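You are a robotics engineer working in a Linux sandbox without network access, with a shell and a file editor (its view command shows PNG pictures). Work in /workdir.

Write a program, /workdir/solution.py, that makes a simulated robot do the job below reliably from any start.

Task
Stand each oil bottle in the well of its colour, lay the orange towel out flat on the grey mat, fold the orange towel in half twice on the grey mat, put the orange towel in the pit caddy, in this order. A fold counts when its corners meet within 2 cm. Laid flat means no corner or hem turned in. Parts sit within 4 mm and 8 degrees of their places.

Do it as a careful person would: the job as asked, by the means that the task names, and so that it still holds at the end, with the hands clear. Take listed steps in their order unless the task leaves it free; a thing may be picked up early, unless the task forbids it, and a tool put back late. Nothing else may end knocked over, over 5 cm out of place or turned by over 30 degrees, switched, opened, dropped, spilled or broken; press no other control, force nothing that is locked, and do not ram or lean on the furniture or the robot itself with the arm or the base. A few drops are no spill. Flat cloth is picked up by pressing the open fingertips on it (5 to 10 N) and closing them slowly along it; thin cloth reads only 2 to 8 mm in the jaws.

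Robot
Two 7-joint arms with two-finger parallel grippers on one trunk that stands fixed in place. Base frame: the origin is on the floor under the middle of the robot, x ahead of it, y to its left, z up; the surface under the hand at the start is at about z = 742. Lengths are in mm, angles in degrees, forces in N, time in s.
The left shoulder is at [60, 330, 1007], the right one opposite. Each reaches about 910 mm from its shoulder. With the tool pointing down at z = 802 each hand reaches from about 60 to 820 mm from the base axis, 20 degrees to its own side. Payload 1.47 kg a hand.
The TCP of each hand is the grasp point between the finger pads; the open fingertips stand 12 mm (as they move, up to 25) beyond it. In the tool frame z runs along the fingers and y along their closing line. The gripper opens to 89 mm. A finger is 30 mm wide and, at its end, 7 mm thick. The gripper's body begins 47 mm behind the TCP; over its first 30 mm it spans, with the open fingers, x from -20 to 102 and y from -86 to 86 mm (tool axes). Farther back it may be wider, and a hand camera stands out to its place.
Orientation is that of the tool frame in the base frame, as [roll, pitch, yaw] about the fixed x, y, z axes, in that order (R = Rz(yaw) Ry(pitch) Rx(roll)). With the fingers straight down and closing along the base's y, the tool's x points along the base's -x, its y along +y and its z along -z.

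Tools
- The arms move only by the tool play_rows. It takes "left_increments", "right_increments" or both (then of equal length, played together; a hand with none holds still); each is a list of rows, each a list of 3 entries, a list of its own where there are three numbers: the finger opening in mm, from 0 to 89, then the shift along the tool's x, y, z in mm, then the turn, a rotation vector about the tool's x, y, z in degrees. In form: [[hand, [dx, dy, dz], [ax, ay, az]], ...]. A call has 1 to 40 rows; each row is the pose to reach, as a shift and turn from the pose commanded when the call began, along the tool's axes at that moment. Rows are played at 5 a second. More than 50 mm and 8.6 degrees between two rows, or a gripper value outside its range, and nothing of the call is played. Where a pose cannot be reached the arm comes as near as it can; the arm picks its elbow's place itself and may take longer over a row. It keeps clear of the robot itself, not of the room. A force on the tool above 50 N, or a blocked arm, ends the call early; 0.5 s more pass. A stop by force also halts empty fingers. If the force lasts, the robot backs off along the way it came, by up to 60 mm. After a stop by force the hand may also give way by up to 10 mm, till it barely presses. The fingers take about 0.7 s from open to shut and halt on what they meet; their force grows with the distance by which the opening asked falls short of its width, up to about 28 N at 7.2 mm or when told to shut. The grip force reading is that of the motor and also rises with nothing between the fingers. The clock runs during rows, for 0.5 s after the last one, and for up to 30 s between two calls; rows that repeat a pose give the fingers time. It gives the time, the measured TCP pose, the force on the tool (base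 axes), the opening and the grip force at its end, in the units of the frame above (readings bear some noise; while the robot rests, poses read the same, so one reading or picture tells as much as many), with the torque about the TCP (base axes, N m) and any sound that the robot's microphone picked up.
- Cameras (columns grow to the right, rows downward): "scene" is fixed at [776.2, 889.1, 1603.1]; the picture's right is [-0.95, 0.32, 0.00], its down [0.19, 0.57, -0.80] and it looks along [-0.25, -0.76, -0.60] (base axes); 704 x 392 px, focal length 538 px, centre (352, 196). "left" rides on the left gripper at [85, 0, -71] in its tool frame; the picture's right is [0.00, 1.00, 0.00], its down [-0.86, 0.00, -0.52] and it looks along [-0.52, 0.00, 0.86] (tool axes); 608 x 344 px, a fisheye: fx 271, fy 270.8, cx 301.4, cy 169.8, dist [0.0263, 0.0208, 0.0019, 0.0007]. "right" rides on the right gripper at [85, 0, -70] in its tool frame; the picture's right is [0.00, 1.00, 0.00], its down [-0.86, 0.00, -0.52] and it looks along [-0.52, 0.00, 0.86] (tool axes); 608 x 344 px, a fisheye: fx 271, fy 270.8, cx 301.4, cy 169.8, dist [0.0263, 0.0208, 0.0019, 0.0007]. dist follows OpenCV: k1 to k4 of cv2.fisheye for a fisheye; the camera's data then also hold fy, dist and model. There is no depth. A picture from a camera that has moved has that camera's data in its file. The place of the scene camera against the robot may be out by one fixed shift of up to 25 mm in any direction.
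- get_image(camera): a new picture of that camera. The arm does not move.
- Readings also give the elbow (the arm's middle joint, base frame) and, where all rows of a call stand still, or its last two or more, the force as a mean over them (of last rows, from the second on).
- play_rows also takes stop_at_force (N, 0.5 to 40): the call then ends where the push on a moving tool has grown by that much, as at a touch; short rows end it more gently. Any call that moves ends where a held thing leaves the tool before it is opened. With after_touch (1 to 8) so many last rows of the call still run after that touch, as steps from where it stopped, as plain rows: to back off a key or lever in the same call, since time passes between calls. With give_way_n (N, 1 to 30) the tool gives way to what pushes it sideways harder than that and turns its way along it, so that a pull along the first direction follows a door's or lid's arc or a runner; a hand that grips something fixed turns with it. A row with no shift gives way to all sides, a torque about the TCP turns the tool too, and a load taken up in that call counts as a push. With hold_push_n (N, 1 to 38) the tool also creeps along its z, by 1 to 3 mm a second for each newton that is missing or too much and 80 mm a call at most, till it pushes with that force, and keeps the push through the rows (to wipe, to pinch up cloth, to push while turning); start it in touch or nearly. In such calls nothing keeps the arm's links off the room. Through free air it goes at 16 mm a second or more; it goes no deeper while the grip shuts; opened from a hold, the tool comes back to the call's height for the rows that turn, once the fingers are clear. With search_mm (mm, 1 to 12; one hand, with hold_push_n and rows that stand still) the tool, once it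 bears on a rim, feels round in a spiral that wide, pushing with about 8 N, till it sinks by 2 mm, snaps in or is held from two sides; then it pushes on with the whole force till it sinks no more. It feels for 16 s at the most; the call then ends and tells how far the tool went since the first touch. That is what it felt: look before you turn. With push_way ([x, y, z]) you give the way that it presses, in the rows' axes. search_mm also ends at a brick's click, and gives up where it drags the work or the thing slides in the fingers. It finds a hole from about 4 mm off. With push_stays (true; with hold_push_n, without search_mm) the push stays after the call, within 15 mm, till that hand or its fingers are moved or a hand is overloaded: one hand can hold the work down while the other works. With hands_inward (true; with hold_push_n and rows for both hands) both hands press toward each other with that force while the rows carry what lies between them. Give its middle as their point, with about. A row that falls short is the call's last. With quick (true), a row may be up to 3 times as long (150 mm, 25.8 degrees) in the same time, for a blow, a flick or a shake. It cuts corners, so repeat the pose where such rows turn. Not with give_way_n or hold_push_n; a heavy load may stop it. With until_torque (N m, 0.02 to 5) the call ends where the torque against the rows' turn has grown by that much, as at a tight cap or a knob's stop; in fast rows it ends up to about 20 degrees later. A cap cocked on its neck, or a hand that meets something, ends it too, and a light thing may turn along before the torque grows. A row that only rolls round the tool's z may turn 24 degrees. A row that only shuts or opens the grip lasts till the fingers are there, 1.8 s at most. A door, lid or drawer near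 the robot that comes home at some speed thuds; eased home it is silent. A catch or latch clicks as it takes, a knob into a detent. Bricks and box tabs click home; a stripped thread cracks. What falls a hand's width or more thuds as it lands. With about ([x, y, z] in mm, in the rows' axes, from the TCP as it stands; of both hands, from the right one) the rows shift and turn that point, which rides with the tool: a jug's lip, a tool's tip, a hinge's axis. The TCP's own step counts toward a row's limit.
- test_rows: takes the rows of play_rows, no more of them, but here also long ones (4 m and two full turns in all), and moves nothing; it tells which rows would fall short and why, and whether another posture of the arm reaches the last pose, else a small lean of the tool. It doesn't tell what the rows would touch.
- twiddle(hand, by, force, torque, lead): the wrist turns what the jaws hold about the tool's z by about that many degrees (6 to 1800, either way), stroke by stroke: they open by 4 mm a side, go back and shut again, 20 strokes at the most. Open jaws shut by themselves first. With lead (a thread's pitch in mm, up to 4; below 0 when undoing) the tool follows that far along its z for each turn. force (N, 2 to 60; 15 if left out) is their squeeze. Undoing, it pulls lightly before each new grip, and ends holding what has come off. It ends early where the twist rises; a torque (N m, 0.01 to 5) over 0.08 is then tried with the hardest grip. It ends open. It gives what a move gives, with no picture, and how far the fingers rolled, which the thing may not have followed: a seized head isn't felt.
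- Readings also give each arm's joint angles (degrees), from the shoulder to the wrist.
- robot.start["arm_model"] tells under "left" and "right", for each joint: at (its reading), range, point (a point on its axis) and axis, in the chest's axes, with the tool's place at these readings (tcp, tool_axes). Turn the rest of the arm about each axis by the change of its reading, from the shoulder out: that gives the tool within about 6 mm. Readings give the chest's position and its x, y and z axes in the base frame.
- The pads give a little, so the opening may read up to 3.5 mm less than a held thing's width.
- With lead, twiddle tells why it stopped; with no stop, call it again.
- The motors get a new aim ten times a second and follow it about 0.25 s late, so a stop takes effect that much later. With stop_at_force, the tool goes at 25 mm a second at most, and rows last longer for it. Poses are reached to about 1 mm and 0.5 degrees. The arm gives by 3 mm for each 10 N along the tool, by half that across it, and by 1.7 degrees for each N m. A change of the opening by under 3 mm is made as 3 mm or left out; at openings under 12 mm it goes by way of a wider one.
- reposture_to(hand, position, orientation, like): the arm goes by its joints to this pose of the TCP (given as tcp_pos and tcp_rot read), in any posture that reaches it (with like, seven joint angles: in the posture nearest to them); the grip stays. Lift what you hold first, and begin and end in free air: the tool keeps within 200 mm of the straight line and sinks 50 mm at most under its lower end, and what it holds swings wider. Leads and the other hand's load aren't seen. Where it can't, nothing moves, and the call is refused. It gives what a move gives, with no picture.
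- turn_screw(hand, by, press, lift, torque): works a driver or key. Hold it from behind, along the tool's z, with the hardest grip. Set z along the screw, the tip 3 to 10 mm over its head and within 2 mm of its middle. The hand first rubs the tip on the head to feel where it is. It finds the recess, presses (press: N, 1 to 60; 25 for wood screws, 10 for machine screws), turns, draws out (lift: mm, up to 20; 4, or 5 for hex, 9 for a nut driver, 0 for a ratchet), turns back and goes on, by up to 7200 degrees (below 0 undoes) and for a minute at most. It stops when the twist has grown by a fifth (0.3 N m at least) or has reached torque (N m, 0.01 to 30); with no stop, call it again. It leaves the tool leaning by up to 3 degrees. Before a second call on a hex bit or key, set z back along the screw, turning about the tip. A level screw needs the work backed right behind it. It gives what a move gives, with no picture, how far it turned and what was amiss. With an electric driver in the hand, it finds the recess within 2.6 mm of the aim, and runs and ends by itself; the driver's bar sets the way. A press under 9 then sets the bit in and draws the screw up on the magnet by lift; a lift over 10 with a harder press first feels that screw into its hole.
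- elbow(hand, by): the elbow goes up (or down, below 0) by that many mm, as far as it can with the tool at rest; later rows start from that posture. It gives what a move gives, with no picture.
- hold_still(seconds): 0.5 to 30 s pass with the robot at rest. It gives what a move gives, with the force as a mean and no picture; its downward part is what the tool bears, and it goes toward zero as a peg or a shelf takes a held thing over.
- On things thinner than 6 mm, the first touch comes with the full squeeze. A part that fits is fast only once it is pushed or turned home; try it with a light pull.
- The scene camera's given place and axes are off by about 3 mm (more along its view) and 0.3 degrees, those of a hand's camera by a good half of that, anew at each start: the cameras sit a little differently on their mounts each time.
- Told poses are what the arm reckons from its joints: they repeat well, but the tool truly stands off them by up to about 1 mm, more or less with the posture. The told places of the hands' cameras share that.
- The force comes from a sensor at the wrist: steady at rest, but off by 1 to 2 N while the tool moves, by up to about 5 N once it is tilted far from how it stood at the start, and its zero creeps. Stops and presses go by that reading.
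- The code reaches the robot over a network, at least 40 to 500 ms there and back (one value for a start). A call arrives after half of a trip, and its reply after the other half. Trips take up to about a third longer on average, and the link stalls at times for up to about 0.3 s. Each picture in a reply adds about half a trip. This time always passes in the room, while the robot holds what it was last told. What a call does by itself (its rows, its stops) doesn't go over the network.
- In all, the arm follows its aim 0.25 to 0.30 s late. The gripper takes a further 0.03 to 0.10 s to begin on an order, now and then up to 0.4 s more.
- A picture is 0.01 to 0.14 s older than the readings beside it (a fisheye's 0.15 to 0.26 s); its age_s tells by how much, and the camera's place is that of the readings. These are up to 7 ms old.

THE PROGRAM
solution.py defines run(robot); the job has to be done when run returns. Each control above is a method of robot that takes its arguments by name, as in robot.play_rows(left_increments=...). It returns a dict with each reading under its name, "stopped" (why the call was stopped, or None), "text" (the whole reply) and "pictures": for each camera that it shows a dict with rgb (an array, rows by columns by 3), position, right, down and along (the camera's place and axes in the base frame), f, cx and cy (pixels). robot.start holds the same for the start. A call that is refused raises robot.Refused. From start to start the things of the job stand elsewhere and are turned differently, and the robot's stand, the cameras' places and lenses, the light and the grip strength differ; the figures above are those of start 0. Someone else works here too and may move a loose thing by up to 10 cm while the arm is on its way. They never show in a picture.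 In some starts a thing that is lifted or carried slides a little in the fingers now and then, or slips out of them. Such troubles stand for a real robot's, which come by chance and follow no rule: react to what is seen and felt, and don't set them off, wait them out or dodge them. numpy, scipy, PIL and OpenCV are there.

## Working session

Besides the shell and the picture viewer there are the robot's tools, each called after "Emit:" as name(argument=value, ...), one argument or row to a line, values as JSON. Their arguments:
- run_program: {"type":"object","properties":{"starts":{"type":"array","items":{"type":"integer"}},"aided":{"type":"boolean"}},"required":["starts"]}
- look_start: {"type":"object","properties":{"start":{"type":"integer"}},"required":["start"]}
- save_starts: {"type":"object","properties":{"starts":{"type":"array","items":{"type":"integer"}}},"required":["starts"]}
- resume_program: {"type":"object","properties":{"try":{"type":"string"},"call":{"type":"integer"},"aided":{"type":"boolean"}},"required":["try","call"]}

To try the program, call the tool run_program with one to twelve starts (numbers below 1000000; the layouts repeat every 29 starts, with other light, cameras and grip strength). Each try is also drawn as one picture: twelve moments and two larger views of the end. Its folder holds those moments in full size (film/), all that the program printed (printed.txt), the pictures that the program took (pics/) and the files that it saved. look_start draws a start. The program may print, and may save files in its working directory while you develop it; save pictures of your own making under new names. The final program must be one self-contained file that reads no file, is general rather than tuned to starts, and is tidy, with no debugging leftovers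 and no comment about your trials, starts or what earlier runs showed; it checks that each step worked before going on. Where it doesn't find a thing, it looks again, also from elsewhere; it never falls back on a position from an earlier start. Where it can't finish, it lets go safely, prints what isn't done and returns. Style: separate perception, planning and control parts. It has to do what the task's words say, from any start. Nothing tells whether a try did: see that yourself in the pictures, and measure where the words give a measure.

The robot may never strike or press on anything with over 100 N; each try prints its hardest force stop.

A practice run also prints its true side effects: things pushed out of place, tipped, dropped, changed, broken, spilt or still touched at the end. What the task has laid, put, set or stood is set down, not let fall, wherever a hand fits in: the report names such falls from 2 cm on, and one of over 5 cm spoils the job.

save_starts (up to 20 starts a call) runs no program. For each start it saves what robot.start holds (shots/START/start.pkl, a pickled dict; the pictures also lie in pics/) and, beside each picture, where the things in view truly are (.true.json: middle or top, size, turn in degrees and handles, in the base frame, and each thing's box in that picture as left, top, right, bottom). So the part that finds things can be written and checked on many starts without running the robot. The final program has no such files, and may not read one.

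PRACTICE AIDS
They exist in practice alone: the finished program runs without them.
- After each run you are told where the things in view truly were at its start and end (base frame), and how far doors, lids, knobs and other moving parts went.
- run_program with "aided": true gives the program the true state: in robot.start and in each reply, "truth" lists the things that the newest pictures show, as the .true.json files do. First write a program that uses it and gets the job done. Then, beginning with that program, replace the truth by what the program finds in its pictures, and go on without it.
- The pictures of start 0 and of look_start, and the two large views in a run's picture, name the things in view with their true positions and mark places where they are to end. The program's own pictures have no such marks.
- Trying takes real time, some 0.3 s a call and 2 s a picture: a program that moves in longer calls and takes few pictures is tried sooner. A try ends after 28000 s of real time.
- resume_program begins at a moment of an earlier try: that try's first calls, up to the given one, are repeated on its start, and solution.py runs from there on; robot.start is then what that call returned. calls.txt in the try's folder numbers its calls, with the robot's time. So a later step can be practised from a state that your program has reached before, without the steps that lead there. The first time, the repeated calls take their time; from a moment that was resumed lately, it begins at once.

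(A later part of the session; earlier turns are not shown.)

```bash
cd /workdir; cat src/b_see.py
```

```text
# ======================================================================================
# Perception
# ======================================================================================

def gripper_mask(picture, tool):
    """Pixels that the hand's own fingers and body may cover."""
    half = tool.grip / 2
    reach = TIP - 13.0 * (tool.grip / OPEN) ** 3
    boxes = [((-22, 24), (-70, 70), (-75, -50))]
    for side in (-1, 1):
        boxes.append(((-17, 17), (side * (half - 3), side * (half + 12)), (-25, reach + 3)))
        boxes.append(((-17, 19), (side * (half - 3), side * (half + 24)), (-50, reach - 32)))
    mask = np.zeros(picture["rgb"].shape[:2], np.uint8)
    for xs, ys, zs in boxes:
        points = [(x, y, z) for x in xs for y in np.linspace(*ys, 5) for z in zs]
        pixels = project(picture, tool.pos + rotation(tool).apply(points))
        cv2.fillConvexPoly(mask, cv2.convexHull(np.int32(np.clip(pixels, -2000, 2000))), 1)
    return mask


def sample(picture, points):
    """Colours (0 to 1) at a grid of points, and where the camera really sees them."""
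    pixels = project(picture, points).astype(np.float32)
    columns, rows = pixels[..., 0], pixels[..., 1]
    rgb = cv2.remap(picture["rgb"], columns, rows, cv2.INTER_LINEAR).astype(np.float32) / 255
    seen = cv2.remap(1 - picture["covered"], columns, rows, cv2.INTER_NEAREST) > 0
    seen &= np.hypot(columns - picture["cx"], rows - picture["cy"]) < 1.13 * picture["f"]
    return rgb, seen


class Plan:
    """A picture laid out on a level plane; rows run along x and columns along y."""

    def __init__(self, picture, middle, half, z, step):
        self.step, self.z = step, z
        half = np.broadcast_to(half, 2)
        self.origin = np.asarray(middle, float)[:2] - half
        x, y = np.meshgrid(*[o + np.arange(0, 2 * h + step / 2, step)
                             for o, h in zip(self.origin, half)], indexing="ij")
        self.xy = np.dstack([x, y])
        self.rgb, self.seen = sample(picture, np.dstack([x, y, np.full_like(x, z)]))
        self.hue, self.saturation, self.value = cv2.split(cv2.cvtColor(self.rgb, cv2.COLOR_RGB2HSV))

    def place(self, row, column):
        return self.origin + self.step * np.array([row, column], float)

    def at(self, layer, xy):
        """Values of a layer at places; 0 off the plan."""
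        index = (np.asarray(xy, float).reshape(1, -1, 2) - self.origin) / self.step
        index = index.astype(np.float32)
        values = cv2.remap(np.float32(layer), index[..., 1], index[..., 0], cv2.INTER_LINEAR)
        return values.reshape(np.shape(xy)[:-1])

    def disc(self, radius):
        size = 2 * int(round(radius / self.step)) + 1
        return cv2.getStructuringElement(cv2.MORPH_ELLIPSE, (size, size))

    def coloured(self, colour):
        least = 0.55 if colour == "yellow" else 0.38
        width = 11.0 if colour in ("red", "yellow") else 22.0
        return ((np.abs(wrap(self.hue - HUES[colour])) < width) & (self.saturation > least)
                & (self.value > 0.12) & self.seen)


def circle(radius, count=24):
    return radius * np.array([way(a) for a in np.arange(count) * 360.0 / count])


# -------------------------------------------------------------------- bottles and caddy

Ring = namedtuple("Ring", "xy colour")


def band_kernel(step, inner, outer, facing=0.0, span=180.0):
    """Averages over a ring, or over its arc within `span` of a heading."""
    size = int(np.ceil(outer / step)) + 1
    x, y = np.mgrid[-size:size + 1, -size:size + 1] * step
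    r = np.hypot(x, y)
    kernel = np.clip((outer - r) / step + 0.5, 0, 1) * np.clip((r - inner) / step + 0.5, 0, 1)
    kernel *= np.abs(wrap(np.degrees(np.arctan2(y, x)) - facing)) <= span
    return np.float32(kernel / kernel.sum())


def fit_circle(plan, layer, near, slack, high, low, facing=0.0, span=180.0):
    """The centre round which a layer is high between one pair of radii and low between another,
    and by how much."""
    fit = (cv2.filter2D(layer, -1, band_kernel(plan.step, *high, facing, span))
           - cv2.filter2D(layer, -1, band_kernel(plan.step, *low, facing, span)))
    fit[np.linalg.norm(plan.xy - near, axis=2) > slack] = -1.0
    weight = np.maximum(fit - 0.93 * fit.max(), 0)
    if not weight.any():
        return near, 0.0
    return (plan.xy * weight[..., None]).sum((0, 1)) / weight.sum(), float(fit.max())


def centre_ring(picture, xy):
    """The exact middle of a bright ring round a dark hole that lies near xy."""
    plan = Plan(picture, xy, 24.0, RIM, 0.4)
    value = np.minimum(plan.value, np.percentile(plan.at(plan.value, xy + circle(15.3)), 60))
    return fit_circle(plan, value, xy, 5.0, (14.0, 16.6), (10.0, 12.6))[0]


def miss_of_foot(picture, foot, well, colour):
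    """How far a held bottle, just over its well, has to move to line up with it.

    Its foot and the ring are measured in one picture, so the camera's own errors cancel.
    """
    facing = heading(picture["position"][:2] - well)
    plan = Plan(picture, foot, 30.0, foot[2], 0.3)
    white = plan.rgb.min(2)
    white = np.minimum(white / max(np.median(plan.at(white, foot[:2] + circle(5.0))), 0.05), 0.8)
    foot, edge = fit_circle(plan, white, foot[:2], 10.0, (11.5, 13.0), (13.0, 14.5), facing, 75.0)
    plan = Plan(picture, well, 28.0, RIM, 0.3)
    paint = np.float32(plan.saturation * plan.value * (np.abs(wrap(plan.hue - HUES[colour])) < 25))
    ring, clear = fit_circle(plan, paint, well, 6.0, (15.2, 17.0), (17.0, 18.8), facing, 70.0)
    if edge < 0.15:
        return None
    dbg('   foot',r1(foot),'ring',r1(ring-well),round(edge,2),round(clear,2))
    return (ring if clear > 0.03 else well) - foot + FOOT_HIDDEN * way(facing + 180.0)


def find_rings(picture, middle, half):
    """Empty wells. A ring that glare has bleached comes without a colour."""
    plan = Plan(picture, middle, half, RIM, 1.25)
    shade = np.log(plan.value + 0.04)
    arcs = np.sort([cv2.filter2D(shade, -1, band_kernel(plan.step, 14.0, 16.6, facing, 22.5))
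                    for facing in range(0, 360, 45)], axis=0)
    contrast = arcs[:3].mean(0) - cv2.filter2D(shade, -1, band_kernel(plan.step, -1.0, 11.5))
    contrast *= cv2.erode(np.uint8(plan.seen), plan.disc(12.0))
    peaks = (contrast > 0.6) & (contrast == cv2.dilate(contrast, plan.disc(14.0)))
    masks = {colour: plan.coloured(colour) for colour in HUES}
    rings = []
    for xy in plan.xy[peaks][np.argsort(-contrast[peaks])][:12]:
        xy = centre_ring(picture, xy)
        share = {c: plan.at(mask, xy + circle(15.3)).mean() for c, mask in masks.items()}
        colour = max(share, key=share.get)
        rings.append(Ring(xy, colour if share[colour] > 0.35 else None))
    return rings


def find_standing(picture, middle, half):
    """Places of upright bottles by colour: a coloured cap on a white shoulder."""
    plan = Plan(picture, middle, half, FLOOR + CAP_HEIGHT, 0.8)
    found = {}
    for colour in HUES:
        mask = cv2.morphologyEx(np.uint8(plan.coloured(colour)), cv2.MORPH_CLOSE, plan.disc(1.0))
        mask = cv2.morphologyEx(mask, cv2.MORPH_OPEN, plan.disc(5.5))
        count, labels, stats, _ = cv2.connectedComponentsWithStats(mask)
        palest = 0.33
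        for label in range(1, count):
            if not 170 < stats[label, cv2.CC_STAT_AREA] * plan.step ** 2 < 480:
                continue
            depth = cv2.distanceTransform(np.uint8(labels == label), cv2.DIST_L2, 5)
            depth = cv2.GaussianBlur(depth, (0, 0), 1.5)
            xy = plan.xy[depth > 0.85 * depth.max()].mean(0)
            facing = heading(picture["position"][:2] - xy)
            shoulder = [[*(xy + 12.0 * way(facing + a)), FLOOR + z]
                        for a in (-40, -20, 0, 20, 40) for z in (58.0, 63.0)]
            rgb, _ = sample(picture, np.array([shoulder]))
            tint = np.median(1 - rgb.min(2) / (rgb.max(2) + 1e-3))
            bright = np.median(rgb.max(2)) > 0.5 * plan.at(plan.value, xy + circle(5.0, 8)).mean()
            if tint < palest and bright and plan.at(plan.seen, xy + circle(11.0)).mean() > 0.8:
                palest, found[colour] = tint, xy
    return found


class Caddy(namedtuple("Caddy", "middle row side order")):
    """`middle` is the middle well, `row` the direction in which the wells follow `order`,
    and `side` says whether the tray lies to the left (1) or right (-1) of that direction."""

    @property
    def inward(self):
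        return self.side * left_of(self.row)

    @property
    def tray(self):
        return self.middle + WELLS_TO_TRAY * self.inward

    def well(self, colour):
        return self.middle + (self.order.index(colour) - 2) * WELL_PITCH * self.row

    def outline(self, margin=0.0):
        centre = self.middle + WELLS_TO_MIDDLE * self.inward
        long, short = np.array(CADDY_SIZE) / 2 + margin
        return np.array([centre + a * long * self.inward + b * short * self.row
                         for a, b in ((-1, -1), (-1, 1), (1, 1), (1, -1))])

    def distance(self, xy):
        """How far a place lies outside the caddy; below 0 inside it."""
        return -cv2.pointPolygonTest(np.float32(self.outline()), (float(xy[0]), float(xy[1])), True)


def fit_row(places, indices):
    """Middle and direction of the row of wells through places with known numbers."""
    places, along = np.array(places), (np.array(indices) - 2.0) * WELL_PITCH
    row = unit((along - along.mean()) @ (places - places.mean(0)))
    return places.mean(0) - along.mean() * row, row


def find_row(rings):
    """Five rings in a row at the wells' pitch, in their order."""
    for first, last in combinations(rings, 2):
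        if abs(norm(last.xy - first.xy) - 4 * WELL_PITCH) < 7:
            wanted = np.linspace(first.xy, last.xy, 5)
            row = [min(rings, key=lambda ring: norm(ring.xy - xy)) for xy in wanted]
            if all(norm(ring.xy - xy) < 3.5 for ring, xy in zip(row, wanted)):
                return row
    return None


def read_caddy(picture, row):
    """The caddy from its five empty wells; None if their colours can't be told."""
    named = [ring.colour for ring in row if ring.colour]
    if len(set(named)) < max(4, len(named)):
        return None
    spare = [colour for colour in HUES if colour not in named]
    order = tuple(ring.colour or spare[0] for ring in row)
    middle, direction = fit_row([ring.xy for ring in row], range(5))
    plan = Plan(picture, middle, 280.0, RIM - 10, 2.0)

    def wall_brightness(caddy):
        corners = caddy.outline(-3.0)
        walls = np.concatenate([np.linspace(corners[a], corners[b], 30)[6:]
                                for a, b in ((0, 3), (1, 2))])
        seen = plan.at(plan.seen, walls) > 0.9
        return np.median(plan.at(plan.value, walls)[seen]) if seen.sum() > 8 else 1.0

    return min((Caddy(middle, direction, side, order) for side in (1, -1)), key=wall_brightness)


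def refit_caddy(caddy, rings, bottles):
    """A known caddy's new place, from its empty wells and the bottles in the others."""
    marks = [(ring.xy, ring.colour) for ring in rings] + [(xy, c) for c, xy in bottles.items()]
    named = [(xy, caddy.order.index(colour)) for xy, colour in marks if colour]
    trials = [caddy]
    for (a, i), (b, j) in combinations(named, 2):
        if i != j and abs(norm(a - b) - abs(i - j) * WELL_PITCH) < 5:
            middle, row = fit_row([a, b], [i, j])
            trials.append(caddy._replace(middle=middle, row=row))
    best = []
    for trial in trials:
        hits = {}
        for xy, colour in marks:
            for index, name in enumerate(caddy.order):
                if colour in (name, None) and norm(xy - trial.well(name)) < 5:
                    hits.setdefault(index, xy)
        if len(hits) > len(best):
            best = hits
    if len(best) < 3:
        return None
    middle, row = fit_row(list(best.values()), list(best))
    return caddy._replace(middle=middle, row=row)
```

```bash
cd /workdir; cat src/b_see2.py
```

```text
# ------------------------------------------------------------------------ mat and towel

class Mat(namedtuple("Mat", "middle out")):
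    """`out` runs along the mat's sides, away from the robot."""

    @property
    def left(self):
        return left_of(self.out)

    def place(self, depth, side):
        """The place `depth` behind the mat's front edge and `side` to the left of its middle."""
        return self.middle + (depth - MAT_SIZE[0] / 2) * self.out + side * self.left

    def depth(self, xy):
        return (xy - self.middle) @ self.out + MAT_SIZE[0] / 2

    def side(self, xy):
        return (xy - self.middle) @ self.left

    def margin(self, points):
        """How far the outermost of some points lies inside the mat."""
        offsets = np.abs((np.asarray(points) - self.middle) @ np.transpose([self.out, self.left]))
        return float((MAT_SIZE / 2 - offsets).min())


def find_mat(picture, middle):
    """The rectangle of the mat's size that is grey inside its edge and wood outside it."""
    plan = Plan(picture, middle, 600.0, TABLE, 3.0)
    red, _, blue = cv2.split(plan.rgb)
    warmth = np.clip(((red - blue) / (red + blue + 0.02) - 0.06) / 0.06, -1, 1) * plan.seen
    grid = np.dstack(np.mgrid[-122:123, -122:123] * plan.step)
    best, mat = 0.3, None
    for angle in range(-44, 45, 2):
        axes = np.transpose([way(angle), way(angle + 90)])
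        beyond = (np.abs(grid @ axes) - MAT_SIZE / 2).max(2)
        outside, inside = (beyond > 0) & (beyond < 15), (beyond < 0) & (beyond > -15)
        kernel = np.float32(outside / outside.sum() - inside / inside.sum()) / 2
        fit = cv2.filter2D(np.float32(warmth), -1, kernel, borderType=cv2.BORDER_CONSTANT)
        if fit.max() > best:
            best = fit.max()
            mat = Mat(plan.place(*np.unravel_index(fit.argmax(), fit.shape)), way(angle))
    return mat


Tip = namedtuple("Tip", "xy inward angle to_stripe index")
Edge = namedtuple("Edge", "length bulge stripe_off stripe_slant")
Edge.__doc__ = """A piece of the outline: how far it strays from its chord, how far from its middle
the stripe runs into it, and by how many degrees the stripe is out of square there."""


class Box(namedtuple("Box", "middle out depth width")):
    def place(self, depth, side):
        """The place so far behind the middle and to the left of it."""
        return self.middle + depth * self.out + side * left_of(self.out)

    @property
    def corners(self):
        return np.array([self.place(a * self.depth / 2, b * self.width / 2)
                         for a, b in ((-1, 1), (-1, -1), (1, -1), (1, 1))])


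def fit_line(points):
    """A point on the line through points, and its direction."""
    return points.mean(0), np.linalg.svd(points - points.mean(0), full_matrices=False)[2][0]


def crossing(a, b):
    return a[0] + a[1] * (left_of(b[1]) @ (b[0] - a[0])) / (left_of(b[1]) @ a[1])


class Cloth:
    """The towel's outline, counterclockwise with a point every PITCH mm."""

    PITCH = 2.0

    def __init__(self, plan, mask, white):
        contour = max(cv2.findContours(mask, cv2.RETR_EXTERNAL, cv2.CHAIN_APPROX_NONE)[0], key=len)
        points = plan.origin + plan.step * contour[:, 0, ::-1]
        points = np.mean([np.roll(points, k, 0) for k in range(-2, 3)], axis=0)
        if cv2.contourArea(np.float32(points), True) < 0:
            points = points[::-1]
        run = np.cumsum(np.linalg.norm(points - np.roll(points, 1, 0), axis=1))
        marks = np.arange(run[0], run[-1], self.PITCH)
        self.outline = np.transpose([np.interp(marks, run, column) for column in points.T])
        self.area = cv2.contourArea(np.float32(self.outline))
        self.spread = self.area / (TOWEL_LENGTH * TOWEL_WIDTH)
        self.middle = plan.xy[mask > 0].mean(0)
        tangent = np.roll(self.outline, -3, 0) - np.roll(self.outline, 3, 0)
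        normal = tangent[:, ::-1] * [-1, 1] / np.linalg.norm(tangent, axis=1)[:, None].clip(1e-6)
        self.stripe = plan.xy[cv2.erode(np.uint8(white), plan.disc(3.0)) > 0]
        self.whole = plan.at(plan.seen, self.outline - 5.0 * normal).min() > 0.5

    def run(self, first, last):
        """Indices of the outline from one index to another."""
        count = len(self.outline)
        return (first + np.arange((last - first) % count + 1)) % count

    def tips(self):
        """The corners of the outline, in their order along it."""
        ahead = np.roll(self.outline, -11, 0) - self.outline
        behind = np.roll(self.outline, 11, 0) - self.outline
        angles = np.degrees(np.arctan2(behind[:, 1], behind[:, 0])
                            - np.arctan2(ahead[:, 1], ahead[:, 0])) % 360
        least = np.min([np.roll(angles, k) for k in range(-9, 10)], axis=0)
        return [Tip(self.outline[i], unit(unit(ahead[i]) + unit(behind[i])), angles[i],
                    np.linalg.norm(self.stripe - self.outline[i], axis=1).min(initial=200.0), i)
                for i in np.flatnonzero((angles == least) & (angles < 145))]

    def edge(self, first, second):
        """Describes the outline between two tips, taken the shorter way round."""
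        points = self.outline[min(self.run(first.index, second.index),
                                  self.run(second.index, first.index), key=len)]
        along, length = unit(second.xy - first.xy), norm(second.xy - first.xy)
        bulge = np.abs((points - first.xy) @ left_of(along)).max()
        gaps = np.linalg.norm(self.stripe[:, None] - points[::3], axis=2).min(1, initial=99.0)
        if not (gaps < 8.0).any():
            return Edge(length, bulge, None, None)
        end = np.median(self.stripe[gaps < 8.0], axis=0)
        near = self.stripe[np.linalg.norm(self.stripe - end, axis=1) < 70.0]
        slant = np.degrees(np.arcsin(min(abs(unit(near.mean(0) - end) @ along), 1.0)))
        return Edge(length, bulge, (end - first.xy) @ along - length / 2, slant)

    def is_flat(self):
        """Whether the outline has the towel's full size and four square corners."""
        box = self.box(way(0.0))
        tips = np.array([tip.xy for tip in self.tips() if tip.angle < 120.0] or [self.middle])
        gaps = np.linalg.norm(tips[:, None] - box.corners, axis=2).min(0)
        return (self.spread > 0.965 and gaps.max() < 24.0 and max(box.depth, box.width) > TOWEL_LENGTH
                and min(box.depth, box.width) > TOWEL_WIDTH - 7.0)

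    def corners(self, box):
        """Where the lines along the four sides meet: near left, near right, far right, far left."""
        ends, lines = box.corners, []
        for start, end in zip(ends, np.roll(ends, -1, 0)):
            along, across = ((self.outline - start) @ axis for axis in (unit(end - start), left_of(unit(end - start))))
            lines.append(fit_line(self.outline[(np.abs(along / norm(end - start) - 0.5) < 0.36) & (np.abs(across) < 40.0)]))
        return np.array([crossing(lines[k - 1], lines[k]) for k in range(4)])

    def reach(self, xy, direction):
        """How far the outline lies from a place inside it."""
        along, beside = ((self.outline - xy) @ axis for axis in (direction, left_of(direction)))
        return float(np.median(along[(along > 0.0) & (np.abs(beside) < 20.0)]))

    def box(self, out):
        """The least rectangle round the outline; its `out` is the side nearest to that given."""
        angle = cv2.minAreaRect(np.float32(self.outline))[2]
        out = max((way(angle + 90 * k) for k in range(4)), key=lambda side: side @ out)
        axes = np.array([out, left_of(out)])
        low, high = np.percentile(self.outline @ axes.T, [2, 98], axis=0)
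        return Box((low + high) / 2 @ axes, out, *(high - low))


def find_towel(picture, middle, z=TABLE + 4.0):
    """The largest orange patch, with the white stripe that runs through it."""
    plan = Plan(picture, middle, 480.0, z, 1.25)
    red, green, _ = cv2.split(plan.rgb)
    tint = cv2.GaussianBlur((red - green) / (red + green + 0.04), (0, 0), 0.8)
    vivid = (tint > 0.175) & (plan.saturation > 0.55) & plan.seen
    core = np.uint8(vivid & (np.abs(plan.hue - 23.0) < 9.0))
    core = cv2.morphologyEx(core, cv2.MORPH_OPEN, plan.disc(4.0))
    count, labels = cv2.connectedComponents(cv2.dilate(core, plan.disc(22.0)))
    areas = np.bincount(labels[core > 0], minlength=count) * plan.step ** 2
    reds = np.bincount(labels[vivid & (np.abs(wrap(plan.hue)) < 8.0)], minlength=count)
    areas[reds * plan.step ** 2 > 0.15 * areas] = 0.0        # the tape gun's roll has a red hub
    if areas.max() < 9000.0:
        return None
    near = labels == areas.argmax()
    core = near & (core > 0)
    orange = near & (tint > 0.62 * np.median(tint[core])) & (plan.hue > 8.0) & (plan.hue < 40.0)
    orange = cv2.morphologyEx(np.uint8(orange & plan.seen), cv2.MORPH_OPEN, plan.disc(2.5))
    between = cv2.morphologyEx(orange, cv2.MORPH_CLOSE, plan.disc(45.0)) > 0
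    level = cv2.blur(green * core, (91, 91)) / cv2.blur(np.float32(core), (91, 91)).clip(1e-3)
    white = between & (plan.saturation < 0.3) & (green > 1.25 * level)
    mask = cv2.morphologyEx(orange | np.uint8(white), cv2.MORPH_CLOSE, plan.disc(4.0))
    return Cloth(plan, mask, white)
```

```bash
cd /workdir; cat src/c_plan.py src/c_plan2.py src/c_plan3.py
```

```text
# ======================================================================================
# Planning
# ======================================================================================

def bearing(hand, xy):
    """Heading from a hand's shoulder to a place."""
    return heading(np.asarray(xy)[:2] - SHOULDER[hand][:2])


def roll(hand, pose):
    """About the angle of the wrist's last joint; 0 with the camera away from the shoulder."""
    return wrap(pose.yaw - bearing(hand, pose.pos))


def wrist_of(hand, pose):
    """The way from the shoulder to the wrist, and the tool's z."""
    axis = rotation(pose).apply([0.0, 0.0, 1.0])
    return pose.pos - WRIST_TO_TCP * axis - SHOULDER[hand], axis


def stretch(hand, pose):
    """How far the arm has to reach for a pose."""
    wrist, axis = wrist_of(hand, pose)
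    return float(np.hypot(wrist @ axis, norm(np.cross(wrist, axis)) - WRIST_OFFSET))


def strain(hand, pose):
    """By how much the wrist is too far from the shoulder or too near to it."""
    return max(stretch(hand, pose) - EASY_STRETCH, ELBOW_ROOM - norm(wrist_of(hand, pose)[0][:2]), 0.0)


def easiest(hand, poses):
    """The first of some poses that doesn't strain the arm, or else the one that does so least."""
    strained = []
    for pose in poses:
        if not strain(hand, pose):
            return pose
        strained.append(pose)
    return min(strained, key=lambda pose: strain(hand, pose))


def within_reach(hand, pose):
    """Brings the fingertips to a pose's place, swung out or in just as far as the arm needs."""
    outward = way(bearing(hand, pose.pos))
    return easiest(hand, (by_fingertip(pose._replace(lean=pose.lean + extra * outward))
                          for extra in sorted(range(-36, 61, 3), key=abs)))


def drawn_in(hand, pose, limit=FULL_STRETCH):
    """The pose, moved toward the shoulder just as far as the arm needs."""
    inward = -way(bearing(hand, pose.pos))
    while stretch(hand, pose) > limit:
        pose = shifted(pose, 3.0 * inward)
    return pose


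def view_pose(hand, xy, height, yaw=None):
    """Puts the hand's camera over a place on the table, or as nearly over it as it gets."""
    outward = bearing(hand, xy)
    yaw = outward if yaw is None else yaw

    def tilted(extra):
        pose = pose_at(xy, TABLE, yaw, OPEN, CLEAR_VIEW * way(yaw) + extra * way(outward))
        ray = rotation(pose).apply([*way(CLEAR_VIEW) @ [[0.0, 0.0, 1.0], [-1.0, 0.0, 0.0]]])
        return pose._replace(pos=pose.pos + ray * height / ray[2] - rotation(pose).apply(CAMERA_IN_TOOL))

    return drawn_in(hand, easiest(hand, map(tilted, sorted(range(-20, 50, 2), key=abs))), EASY_STRETCH)


def rest_pose(hand):
    return pose_at((520.0, 400.0) if hand == "left" else (400.0, -450.0), 1080.0, 0.0, OPEN)


def blend(hand, a, b, share):
    """The pose part of the way from a to b; the wrist never rolls through its far side."""
    turn = roll(hand, b) - roll(hand, a) + wrap(bearing(hand, b.pos) - bearing(hand, a.pos))
    return Pose(a.pos + (b.pos - a.pos) * share, a.yaw + turn * share,
                a.lean + (b.lean - a.lean) * share, a.grip + (b.grip - a.grip) * share)


def rows_needed(hand, a, b, step):
    turn = blend(hand, a, b, 1.0).yaw - a.yaw
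    slant = np.radians(max(norm(a.lean), norm(b.lean)))
    angle = np.hypot(turn, norm(b.lean - a.lean)) * (1 + 0.35 * slant)
    return int(np.ceil(max(norm(b.pos - a.pos) / step, angle / 7.8, 1.0)))


# ------------------------------------------------------------------------------ bottles

BottleGrasp = namedtuple("BottleGrasp", "hand pitch pick_yaw place_yaw")
OVER_BOTTLES = BOTTLE_HEIGHT + 8.0      # lift that takes a held bottle over the others


def bottle_pose(grasp, xy, yaw, lift, grip):
    """The pose that holds an upright bottle `lift` above the caddy's floor."""
    z = FLOOR + GRIP_HEIGHT + lift + 0.1 * grasp.pitch
    return pose_at(xy, z, yaw, grip, grasp.pitch * way(yaw))


def plan_bottle(caddy, bottle, colour, hands=HANDS):
    """The most upright way to carry a bottle to its well.

    At the well the fingers have to close across the row, to pass the bottles beside it.
    """
    well, best = caddy.well(colour), None
    for hand in hands:
        for pitch in range(0, 46, 5):
            for skew in (0, -10, 10, -20, 20):
                for turn in (0.0, 180.0):
                    yaw = heading(caddy.row) + turn + skew
                    wrist = abs(wrap(yaw - bearing(hand, well)))
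                    grasp = BottleGrasp(hand, pitch, bearing(hand, bottle) if pitch else yaw, yaw)
                    need = max(stretch(hand, bottle_pose(grasp, xy, y, OVER_BOTTLES, 0))
                               for xy, y in ((bottle, grasp.pick_yaw), (well, yaw)))
                    cost = (pitch + 0.7 * abs(skew) + 0.05 * wrist + 0.5 * max(wrist - 110, 0)
                            + 0.2 * max(need - EASY_STRETCH, 0) + 5 * max(need - FULL_STRETCH, 0)
                            + (12 if hand == "right" else 0))
                    if best is None or cost < best[0]:
                        best = cost, grasp
    return best[1]




# ---------------------------------------------------------------------------- clearances

Room = namedtuple("Room", "caddy mat")


def balls(hand, pose):
    """Centres and radii of balls that cover a hand, its wrist and its forearm."""
    finger = pose.grip / 2 + 2.0
    shape = np.array([[0, -finger, 5, 16], [0, finger, 5, 16], [0, -finger - 6, -28, 20],
                      [0, finger + 6, -28, 20], [0, -62, -66, 25], [0, 62, -66, 25],
                      [0, 0, -72, 32], [45, 0, -72, 27], [82, 0, -72, 26], [0, 0, -135, 50],
                      [0, 0, -190, 50], [0, 0, -WRIST_TO_TCP, 60]], float)
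    centres = pose.pos + rotation(pose).apply(shape[:, :3])
    back = [*-way(bearing(hand, centres[-1])), 0.35]
    forearm = centres[-1] + np.outer([76, 150, 225, 300], back)
    return np.vstack([centres, forearm]), np.append(shape[:, 3], [62.0] * 4)


def gap_between(poses):
    """The clearance between the two arms."""
    (a, a_radii), (b, b_radii) = (balls(hand, poses[hand]) for hand in HANDS)
    return float((np.linalg.norm(a[:, None] - b, axis=2) - a_radii[:, None] - b_radii).min())


def gap_to_room(caddy, hand, pose):
    """The clearance from an arm to the caddy and its bottles, and from all but the fingers to the table."""
    centres, radii = balls(hand, pose)
    offsets = (centres[:, :2] - caddy.middle) @ np.transpose([caddy.inward, caddy.row])
    to_walls = np.abs(offsets - [WELLS_TO_MIDDLE, 0.0]) - np.array(CADDY_SIZE) / 2
    to_bottles = np.abs(offsets) - [BOTTLE_RADIUS, 2 * WELL_PITCH + BOTTLE_RADIUS]
    gaps = [np.linalg.norm(np.column_stack([level, centres[:, 2] - top]).clip(0), axis=1) - radii
            for level, top in ((to_walls, RIM + 4.0), (to_bottles, FLOOR + BOTTLE_HEIGHT))]
    return float(min(np.min(gaps), (centres[:, 2] - radii)[4:].min() - TABLE))


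def least_gap(start, legs):
    """The least clearance between the arms on their way through poses."""
    poses, gaps = dict(start), []
    for leg in legs:
        gaps += [gap_between({h: blend(h, poses[h], leg.get(h, poses[h]), share) for h in HANDS})
                 for share in np.linspace(0.125, 1.0, 8)]
        poses.update(leg)
    return min(gaps)


def plan_travel(now, goals):
    """Legs that take the hands to their goals through free air without meeting each other."""
    ends = {**now, **goals}
    singly = [[{hand: goals[hand]} for hand in order if hand in goals] for order in (HANDS, HANDS[::-1])]
    aside = [[{a: rest_pose(a)}, {b: ends[b]}] + ([{a: goals[a]}] if a in goals else [])
             for a, b in (HANDS, HANDS[::-1]) if b in goals]
    apart = [[{hand: rest_pose(hand) for hand in HANDS}, goals]]
    options = [[goals]] + singly + aside + apart
    wanted = min(40.0, gap_between(now) - 1.0, gap_between(ends) - 1.0 if len(goals) == 2 else 40.0)
    return max(options, key=lambda legs: min(least_gap(now, legs), wanted))


def awkwardness(room, hand, pose):
    """The cost of a pose; over 10 where the arm can't take it or would come near something.

    The farther the robot stands from the table, the less room its elbows have behind it.
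    """
    too_near = max(225.0, -room.mat.depth(np.zeros(2)) - 60.0) - norm(wrist_of(hand, pose)[0][:2])
    return (norm(pose.lean) / 25.0 + (abs(roll(hand, pose)) / 150.0) ** 4
            + max(abs(roll(hand, pose)) - 145.0, 0.0) + max(too_near, 0.0) + max(too_near / 60.0 + 1.0, 0.0)
            + max(stretch(hand, pose) - FULL_STRETCH, 0.0)
            + 2.0 * max(12.0 - gap_to_room(room.caddy, hand, pose), 0.0))


# --------------------------------------------------------------------- spreading the towel

Pinch = namedtuple("Pinch", "pose slide")
Pinch.__doc__ = "The open hand on the cloth, and the way that it slides while it shuts."


Hold = namedtuple("Hold", "places span stale")
Hold.__doc__ = "Where the hands let go, how far apart, and for how many rounds the towel has opened no more."


class Pair(namedtuple("Pair", "yaws span out slant")):
    """Two hands whose fingertips hold the towel `span` apart, across the heading `out`.

    `yaws` gives the yaw of each against that heading; they lean toward each other by `slant`.
    """

    def at(self, middle, z):
        left = left_of(way(self.out))
        return {hand: within_reach(hand, pose_at(middle + side * self.span / 2 * left, z,
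                                                 self.out + self.yaws[hand], 0.0, -side * self.slant * left))
                for hand, side in zip(HANDS, (1.0, -1.0))}


def pair_of(poses, slant=0.0):
    across = (fingertip(poses["left"]) - fingertip(poses["right"]))[:2]
    out = heading(across) - 90.0
    return Pair({hand: wrap(pose.yaw - out) for hand, pose in poses.items()}, norm(across), out, slant)


def middle_of(poses):
    return np.mean([fingertip(pose)[:2] for pose in poses.values()], axis=0)


def pinch_at(hand, xy, yaw, opening, slide=(0.0, 0.0), pitch=0.0):
    """A pinch with both fingertips on the table: for reach, it may only tip about its closing line."""
    outward = np.sign(way(yaw) @ way(bearing(hand, xy)))
    for extra in range(0, 31, 2):
        tilt = np.clip(pitch + outward * extra, -30.0, 30.0)
        pose = by_fingertip(pose_at(xy + np.clip(0.6 * tilt, -7.0, 7.0) * way(yaw), TABLE, yaw,
                                    opening, tilt * way(yaw)))
        if stretch(hand, pose) < EASY_STRETCH:
            break
    return Pinch(pose, np.array(slide, float))


def approach(pinches):
    """The poses from which the hands come down on the cloth."""
    return {hand: drawn_in(hand, shifted(pinch.pose, z=150.0)) for hand, pinch in pinches.items()}


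def clear_side(room, length):
    """How far to the left of the mat's middle a length of the towel can lie, clear of the caddy."""
    wells = np.array([room.caddy.well(colour) for colour in room.caddy.order])
    for side in range(70, -91, -5):
        hem = np.linspace(*(room.mat.place(FRONT + depth, side + TOWEL_WIDTH / 2) for depth in (0.0, length)), 20)
        if (min(room.caddy.distance(xy) for xy in hem) > 30.0
                and np.linalg.norm(hem[:11, None] - wells, axis=2).min() > 90.0):
            break
    return float(side)


def plan_lift(mat, poses, slant):
    """Legs that lift the towel with both hands and bring it over the front of the mat."""
    middle, front = middle_of(poses), mat.place(110.0, 0.0)
    raised = {hand: drawn_in(hand, shifted(pose, z=170.0)._replace(grip=0.0)) for hand, pose in poses.items()}
    square = pair_of(poses, slant)._replace(out=heading(mat.out))
    return [raised, square.at((middle + front) / 2, CARRY), square.at(front, CARRY)]


def can_lift(mat, pinches, slant):
    """Whether both hands can pinch, lift and lay without meeting or winding a wrist round."""
    poses = {hand: pinch.pose for hand, pinch in pinches.items()}
    if gap_between(poses) < 18.0:
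        return False
    legs = [poses] + plan_lift(mat, poses, slant)
    legs.append(pair_of(legs[-1], slant).at(mat.place(300.0, -40.0), TABLE + 30.0))
    rolls = np.array([[roll(hand, leg[hand]) for hand in HANDS] for leg in legs])
    return (np.abs(rolls).max() < 148.0 and np.abs(np.diff(rolls, axis=0)).max() < 150.0
            and least_gap(approach(pinches), legs) > 18.0)


def straddles(room, hand, tip, inset):
    """Ways in which a hand can take a tip of the towel between its fingers, with their costs."""
    xy, opening = tip.xy + inset * tip.inward, 38.0 + inset
    for _ in range(12):
        if room.mat.depth(xy) - abs(left_of(tip.inward) @ room.mat.out) * opening / 2 < -12.0:
            xy, opening = xy + 3.0 * tip.inward, min(opening + 5.0, 86.0)
    moved = norm(xy - tip.xy) - inset
    options = [(abs(skew) / 50.0, pinch_at(hand, xy, heading(tip.inward) + turn + skew, opening, pitch=pitch))
               for turn, skew, pitch in product((0.0, 180.0), (0.0, 30.0, -30.0), (0.0, 20.0, -20.0))]
    return [(cost + moved / 20.0 + awkwardness(room, hand, pinch.pose), pinch) for cost, pinch in options]


def hem_pinches(room, hand, tip, along):
    """Ways in which a hand can gather a square corner along one of its hems, with their costs."""
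    inward = left_of(along) * np.sign(left_of(along) @ tip.inward)
    xy = tip.xy + 11.0 * inward + 19.0 * along
    if not (85.0 < tip.angle < 118.0 and 0.5 < along @ tip.inward < 0.87 and room.mat.depth(tip.xy) > -12.0):
        return []
    options = [pinch_at(hand, xy, heading(inward) + turn, 42.0, 16.0 * along, pitch)
               for turn, pitch in product((0.0, 180.0), (0.0, 13.0, -13.0, 24.0, -24.0))]
    return [(awkwardness(room, hand, pinch.pose), pinch) for pinch in options]


def doubt(tip):
    """True corners are mostly sharp, and the stripe runs far from them."""
    return max(tip.angle - 108.0, 0.0) / 8.0 + 2.0 * np.clip((60.0 - tip.to_stripe) / 30.0, 0.0, 1.0)


def promise(edge):
    """What holding an edge by its ends is worth: a short hem most, then any straight edge."""
    straight = np.clip((0.25 - edge.bulge / edge.length) / 0.15, 0.0, 1.0)
    worth = (1.5 * straight * (edge.length < 395.0) - max(220.0 - edge.length, 0.0) / 30.0
             + min(edge.length, 300.0) / 200.0)
    if edge.stripe_off is not None and edge.length < 290.0:
        worth += 3.0 * (np.clip((80.0 - abs(edge.stripe_off)) / 35.0, 0.0, 1.0) * (0.5 + 0.5 * straight)
                        * np.clip((50.0 - edge.stripe_slant) / 20.0, 0.0, 1.0))
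    return worth


def repetition(last, left, right):
    """The cost of taking the towel once more in the way that has just led nowhere."""
    if last is None:
        return 0.0
    again = sum(np.linalg.norm(last.places - tip.xy, axis=1).min() < 75.0 for tip in (left, right))
    return 5.0 * (last.span > WIDE_HOLD and norm(left.xy - right.xy) > WIDE_HOLD) + 2.5 * last.stale * (again == 2)


def plan_tips(room, cloth, inset, last):
    """Pinches for both hands on the two most promising tips that they can take together."""
    tips, plans = cloth.tips(), []
    known = {(hand, tip.index): straddles(room, hand, tip, inset) for hand in HANDS for tip in tips}
    for left, right in permutations(tips, 2):
        across = left.xy - right.xy
        if norm(across) < 125.0 or unit(across) @ room.mat.left < -0.35:
            continue
        options = [[(cost + 0.8, pinch) for cost, pinch in known[hand, tip.index]]
                   + hem_pinches(room, hand, tip, along)
                   for hand, tip, along in (("left", left, -unit(across)), ("right", right, unit(across)))]
        base = doubt(left) + doubt(right) - promise(cloth.edge(left, right)) + repetition(last, left, right)
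        base += 0.7 * (left_of(across) @ (left.inward + right.inward) > 0.0)
        plans += [(base + 0.4 * (cost + more), {"left": a, "right": b})
                  for (cost, a), (more, b) in product(*options) if max(cost, more) < 6.0]
    for cost, plan in sorted(plans, key=lambda entry: entry[0])[:3000]:
        if can_lift(room.mat, plan, TRAIL_SLANT):
            dbg('tips',[(r1(t.xy),round(t.angle)) for t in tips],round(cost,1))
            return plan
    return None


def plan_tip(room, cloth, inset):
    """A pinch for one hand on the likeliest corner."""
    options = [(doubt(tip) + cost + (hand == "left"), {hand: pinch}) for tip in cloth.tips() for hand in HANDS
               for cost, pinch in straddles(room, hand, tip, inset)]
    options += [(6.0 + awkwardness(room, hand, pinch.pose), {hand: pinch}) for hand in HANDS
                for pinch in (pinch_at(hand, cloth.middle, yaw, 60.0) for yaw in range(0, 360, 45))]
    return min(options, key=lambda entry: entry[0])[1]


def plan_hem(room, cloth):
    """Pinches on the corners of a short hem that lies flat and faces the robot."""
    for left, right in permutations(cloth.tips(), 2):
        edge, across = cloth.edge(left, right), unit(left.xy - right.xy)
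        if (edge.stripe_off is None or not 222.0 < edge.length < 270.0 or edge.bulge > 12.0
                or abs(edge.stripe_off) > 28.0 or edge.stripe_slant > 8.0 or across @ room.mat.left < 0.2
                or left_of(across) @ left.inward > 0.0):
            continue
        options = hem_pinches(room, "left", left, -across), hem_pinches(room, "right", right, across)
        plans = [(cost + more, {"left": a, "right": b}) for (cost, a), (more, b) in product(*options)]
        for cost, plan in sorted(plans, key=lambda entry: entry[0]):
            if cost < 4.0 and can_lift(room.mat, plan, 0.0):
                return plan
    return None


def plan_trail(room, pair):
    """Legs that draw the hanging towel away from the robot, so that its free end trails.

    A wide hold is laid askew, which turns one of the short hems toward the robot.
    """
    mat, low, options = room.mat, TABLE + 25.0, []
    hang = min(TOWEL_LENGTH * TOWEL_WIDTH / (pair.span + 45.0), TOWEL_LENGTH) - 15.0
    skew = TRAIL_SKEW if pair.span > WIDE_HOLD else 0.0
    for less, depth, side in product((0.0, 30.0, 60.0), (310.0, 285.0, 260.0), range(30, -101, -15)):
        laying = pair._replace(span=min(pair.span, 370.0) - less * (skew > 0.0), out=heading(mat.out) + skew)
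        poses = laying.at(mat.place(depth, side), low)
        left, right = (fingertip(poses[hand])[:2] for hand in HANDS)
        faults = [-215.0 - mat.side(right), 55.0 - room.caddy.distance(left), norm(poses["left"].lean) - 42.0,
                  18.0 - gap_between(poses)]
        faults += [10.0 - gap_to_room(room.caddy, hand, pose._replace(grip=60.0)) for hand, pose in poses.items()]
        options.append((max(0.0, *faults), len(options), laying, depth, side))
        if not options[-1][0]:
            break
    fault, _, laying, depth, side = min(options)
    first, touch = 15.0 + laying.span / 2 * np.sin(np.radians(skew)), TABLE + hang
    travel = depth - first
    half = max(touch - 0.4 * travel, low + 0.45 * (touch - low))
    stops = [(first - 25.0, CARRY), (first - 25.0, min(touch + 45.0, CARRY)), (first, touch + 10.0), (first + 0.55 * travel, half),
             (depth, max(half - 0.55 * travel, low + 10.0)), (depth, low + fault)]
    return [laying.at(mat.place(depth, side), z) for depth, z in stops]


def plan_draw(mat, hand, pose):
    """Legs in which one hand lifts the towel and draws it out along the front of the mat."""
    toward, middle = (-1.0, 10.0) if hand == "right" else (1.0, 50.0)
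    stops = [(pose.pos[:2], max(pose.pos[2], TABLE + 200.0)), (mat.place(80.0, middle - 170.0 * toward), CARRY + 20.0),
             (mat.place(100.0, middle + 160.0 * toward), TABLE + 95.0), (mat.place(100.0, middle + 170.0 * toward), TABLE + 25.0)]
    wrist = np.clip(roll(hand, pose), -120.0, 120.0)
    return [{hand: within_reach(hand, pose_at(xy, z, bearing(hand, xy) + wrist, 0.0))} for xy, z in stops]


# ----------------------------------------------------------------------- folding the towel

def lies_ready(room, cloth):
    """Whether the flat towel lies lengthwise on the mat, where the hands can fold it."""
    box = cloth.box(room.mat.out)
    return (box.depth > box.width and box.out @ room.mat.out > 0.97 and room.mat.margin(cloth.outline) > 3.0
            and plan_halving(room, cloth) is not None)


def plan_halving(room, cloth):
    """Pinches that raise a ridge across the middle of the flat towel.

    The ridge runs a little askew. That shifts the upper layer to the right, which
    makes up for part of what the outer layer will lose in the bend of the second fold.
    """
    box = cloth.box(room.mat.out)
    corners = cloth.corners(box)
    across = unit(3.0 * unit(corners[3] - corners[2]) + left_of(box.out))
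    across = way(heading(across) + SKEW)
    middle = corners.mean(0) + BIAS * box.out
    options = []
    for hand, side in zip(HANDS, (1.0, -1.0)):
        xy = middle + side * (cloth.reach(middle, side * across) - 22.0) * across
        pinches = (pinch_at(hand, xy, heading(across) + turn, 44.0) for turn in (0.0, 180.0))
        options.append([(awkwardness(room, hand, pinch.pose), pinch) for pinch in pinches])
    plans = [(cost + more, {"left": a, "right": b}) for (cost, a), (more, b) in product(*options)
             if max(cost, more) < 6.0 and gap_between({"left": a.pose, "right": b.pose}) > 18.0]
    return min(plans, key=lambda entry: entry[0])[1] if plans else None


def plan_doubling(room, poses):
    """Legs that lift the ridge till both halves hang, and legs that lay them down together."""
    pair, side = pair_of(poses), clear_side(room, TOWEL_LENGTH / 2 + 55.0)
    square = pair._replace(out=heading(room.mat.out))
    stops = ((200.0, 198.0), (160.0, 153.0), (100.0, 98.0), (20.0, 25.0), (0.0, 8.0))
    legs = [square.at(room.mat.place(FRONT + 15.0 + depth, side), TABLE + z) for depth, z in stops]
    return [pair.at(middle_of(poses), TABLE + 208.0), legs[0]], legs[1:]


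def plan_turnover(room, cloth):
    """The right hand's pinch on the left edge, its arc to the right edge, and the packet's middle."""
    box = cloth.box(room.mat.out)
    near_left, near_right = cloth.corners(box)[:2]
    over, opening = unit(near_right - near_left), OPENING
    middle = box.place(box.depth / 2 - ALONG, 0.0)
    start, end = (middle + side * cloth.reach(middle, side * over) * over for side in (-1.0, 1.0))
    yaw = heading(left_of(over))
    pinch = pinch_at("right", start + (GAP + opening / 2) * over, yaw, opening, (opening / 2 - 4.0) * over)
    radius, legs = norm(end - start) / 2 - GAP - opening, []
    for share in (0.2, 0.35, 0.5, 0.65, 0.8, 0.92, 1.0):
        xy = (start + end) / 2 - over * (radius * np.cos(np.pi * share) + SHORT * share)
        z = TABLE + 3.0 + 27.0 * share + 0.78 * radius * np.sin(np.pi * share)
        lean = -50.0 * np.clip((share - 0.35) / 0.55, 0.0, 1.0) * over
        legs.append({"right": by_fingertip(pose_at(xy, z, yaw, 0.0, lean + pinch.pose.lean))})
    return pinch, legs, box.place(0.0, -box.width / 4)


# ----------------------------------------------------------------------- stowing the towel

def plan_lowering(caddy, hand, yaw):
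    """Legs that lay the hanging packet along the tray, with the hand ending away from the bottles."""
    stops = ((-65.0, 300.0, 0.0), (-68.0, 190.0, 0.0), (-70.0, 150.0, 5.0), (-32.0, 101.0, 15.0),
             (3.0, 59.0, 25.0), (33.0, 27.0, 25.0))
    return [{hand: within_reach(hand, pose_at(caddy.tray + along * caddy.inward, TABLE + z, yaw, 0.0,
                                              -lean * caddy.inward))} for along, z, lean in stops]


def plan_stow(room, cloth):
    """A pinch on the packet's creased end, legs that lift it, and how the hand is turned against it."""
    box, options = cloth.box(room.mat.out), []
    xy = box.place(38.0 - box.depth / 2, 0.0)
    for hand, turn in product(HANDS, (90.0, -90.0)):
        pinch = pinch_at(hand, xy, heading(box.out) + turn, 64.0)
        lift = [{hand: within_reach(hand, pose_at(xy + ahead * box.out, TABLE + z, pinch.pose.yaw, 0.0))}
                for ahead, z in ((20.0, 75.0), (70.0, 135.0), (90.0, 195.0), (90.0, 300.0))]
        legs = plan_lowering(room.caddy, hand, heading(-room.caddy.inward) + turn)
        cost = (awkwardness(room, hand, pinch.pose) + max(strain(hand, leg[hand]) for leg in lift + legs)
                + max(max(abs(roll(hand, leg[hand])) for leg in lift + legs) - 140.0, 0.0)
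                + norm(legs[-1][hand].lean + 25.0 * room.caddy.inward) / 15.0)
        options.append((cost, hand, pinch, lift, turn))
    dbg('stow',[(round(o[0],1),o[1],o[4]) for o in options])
    return min(options, key=lambda entry: entry[0])[1:]
```

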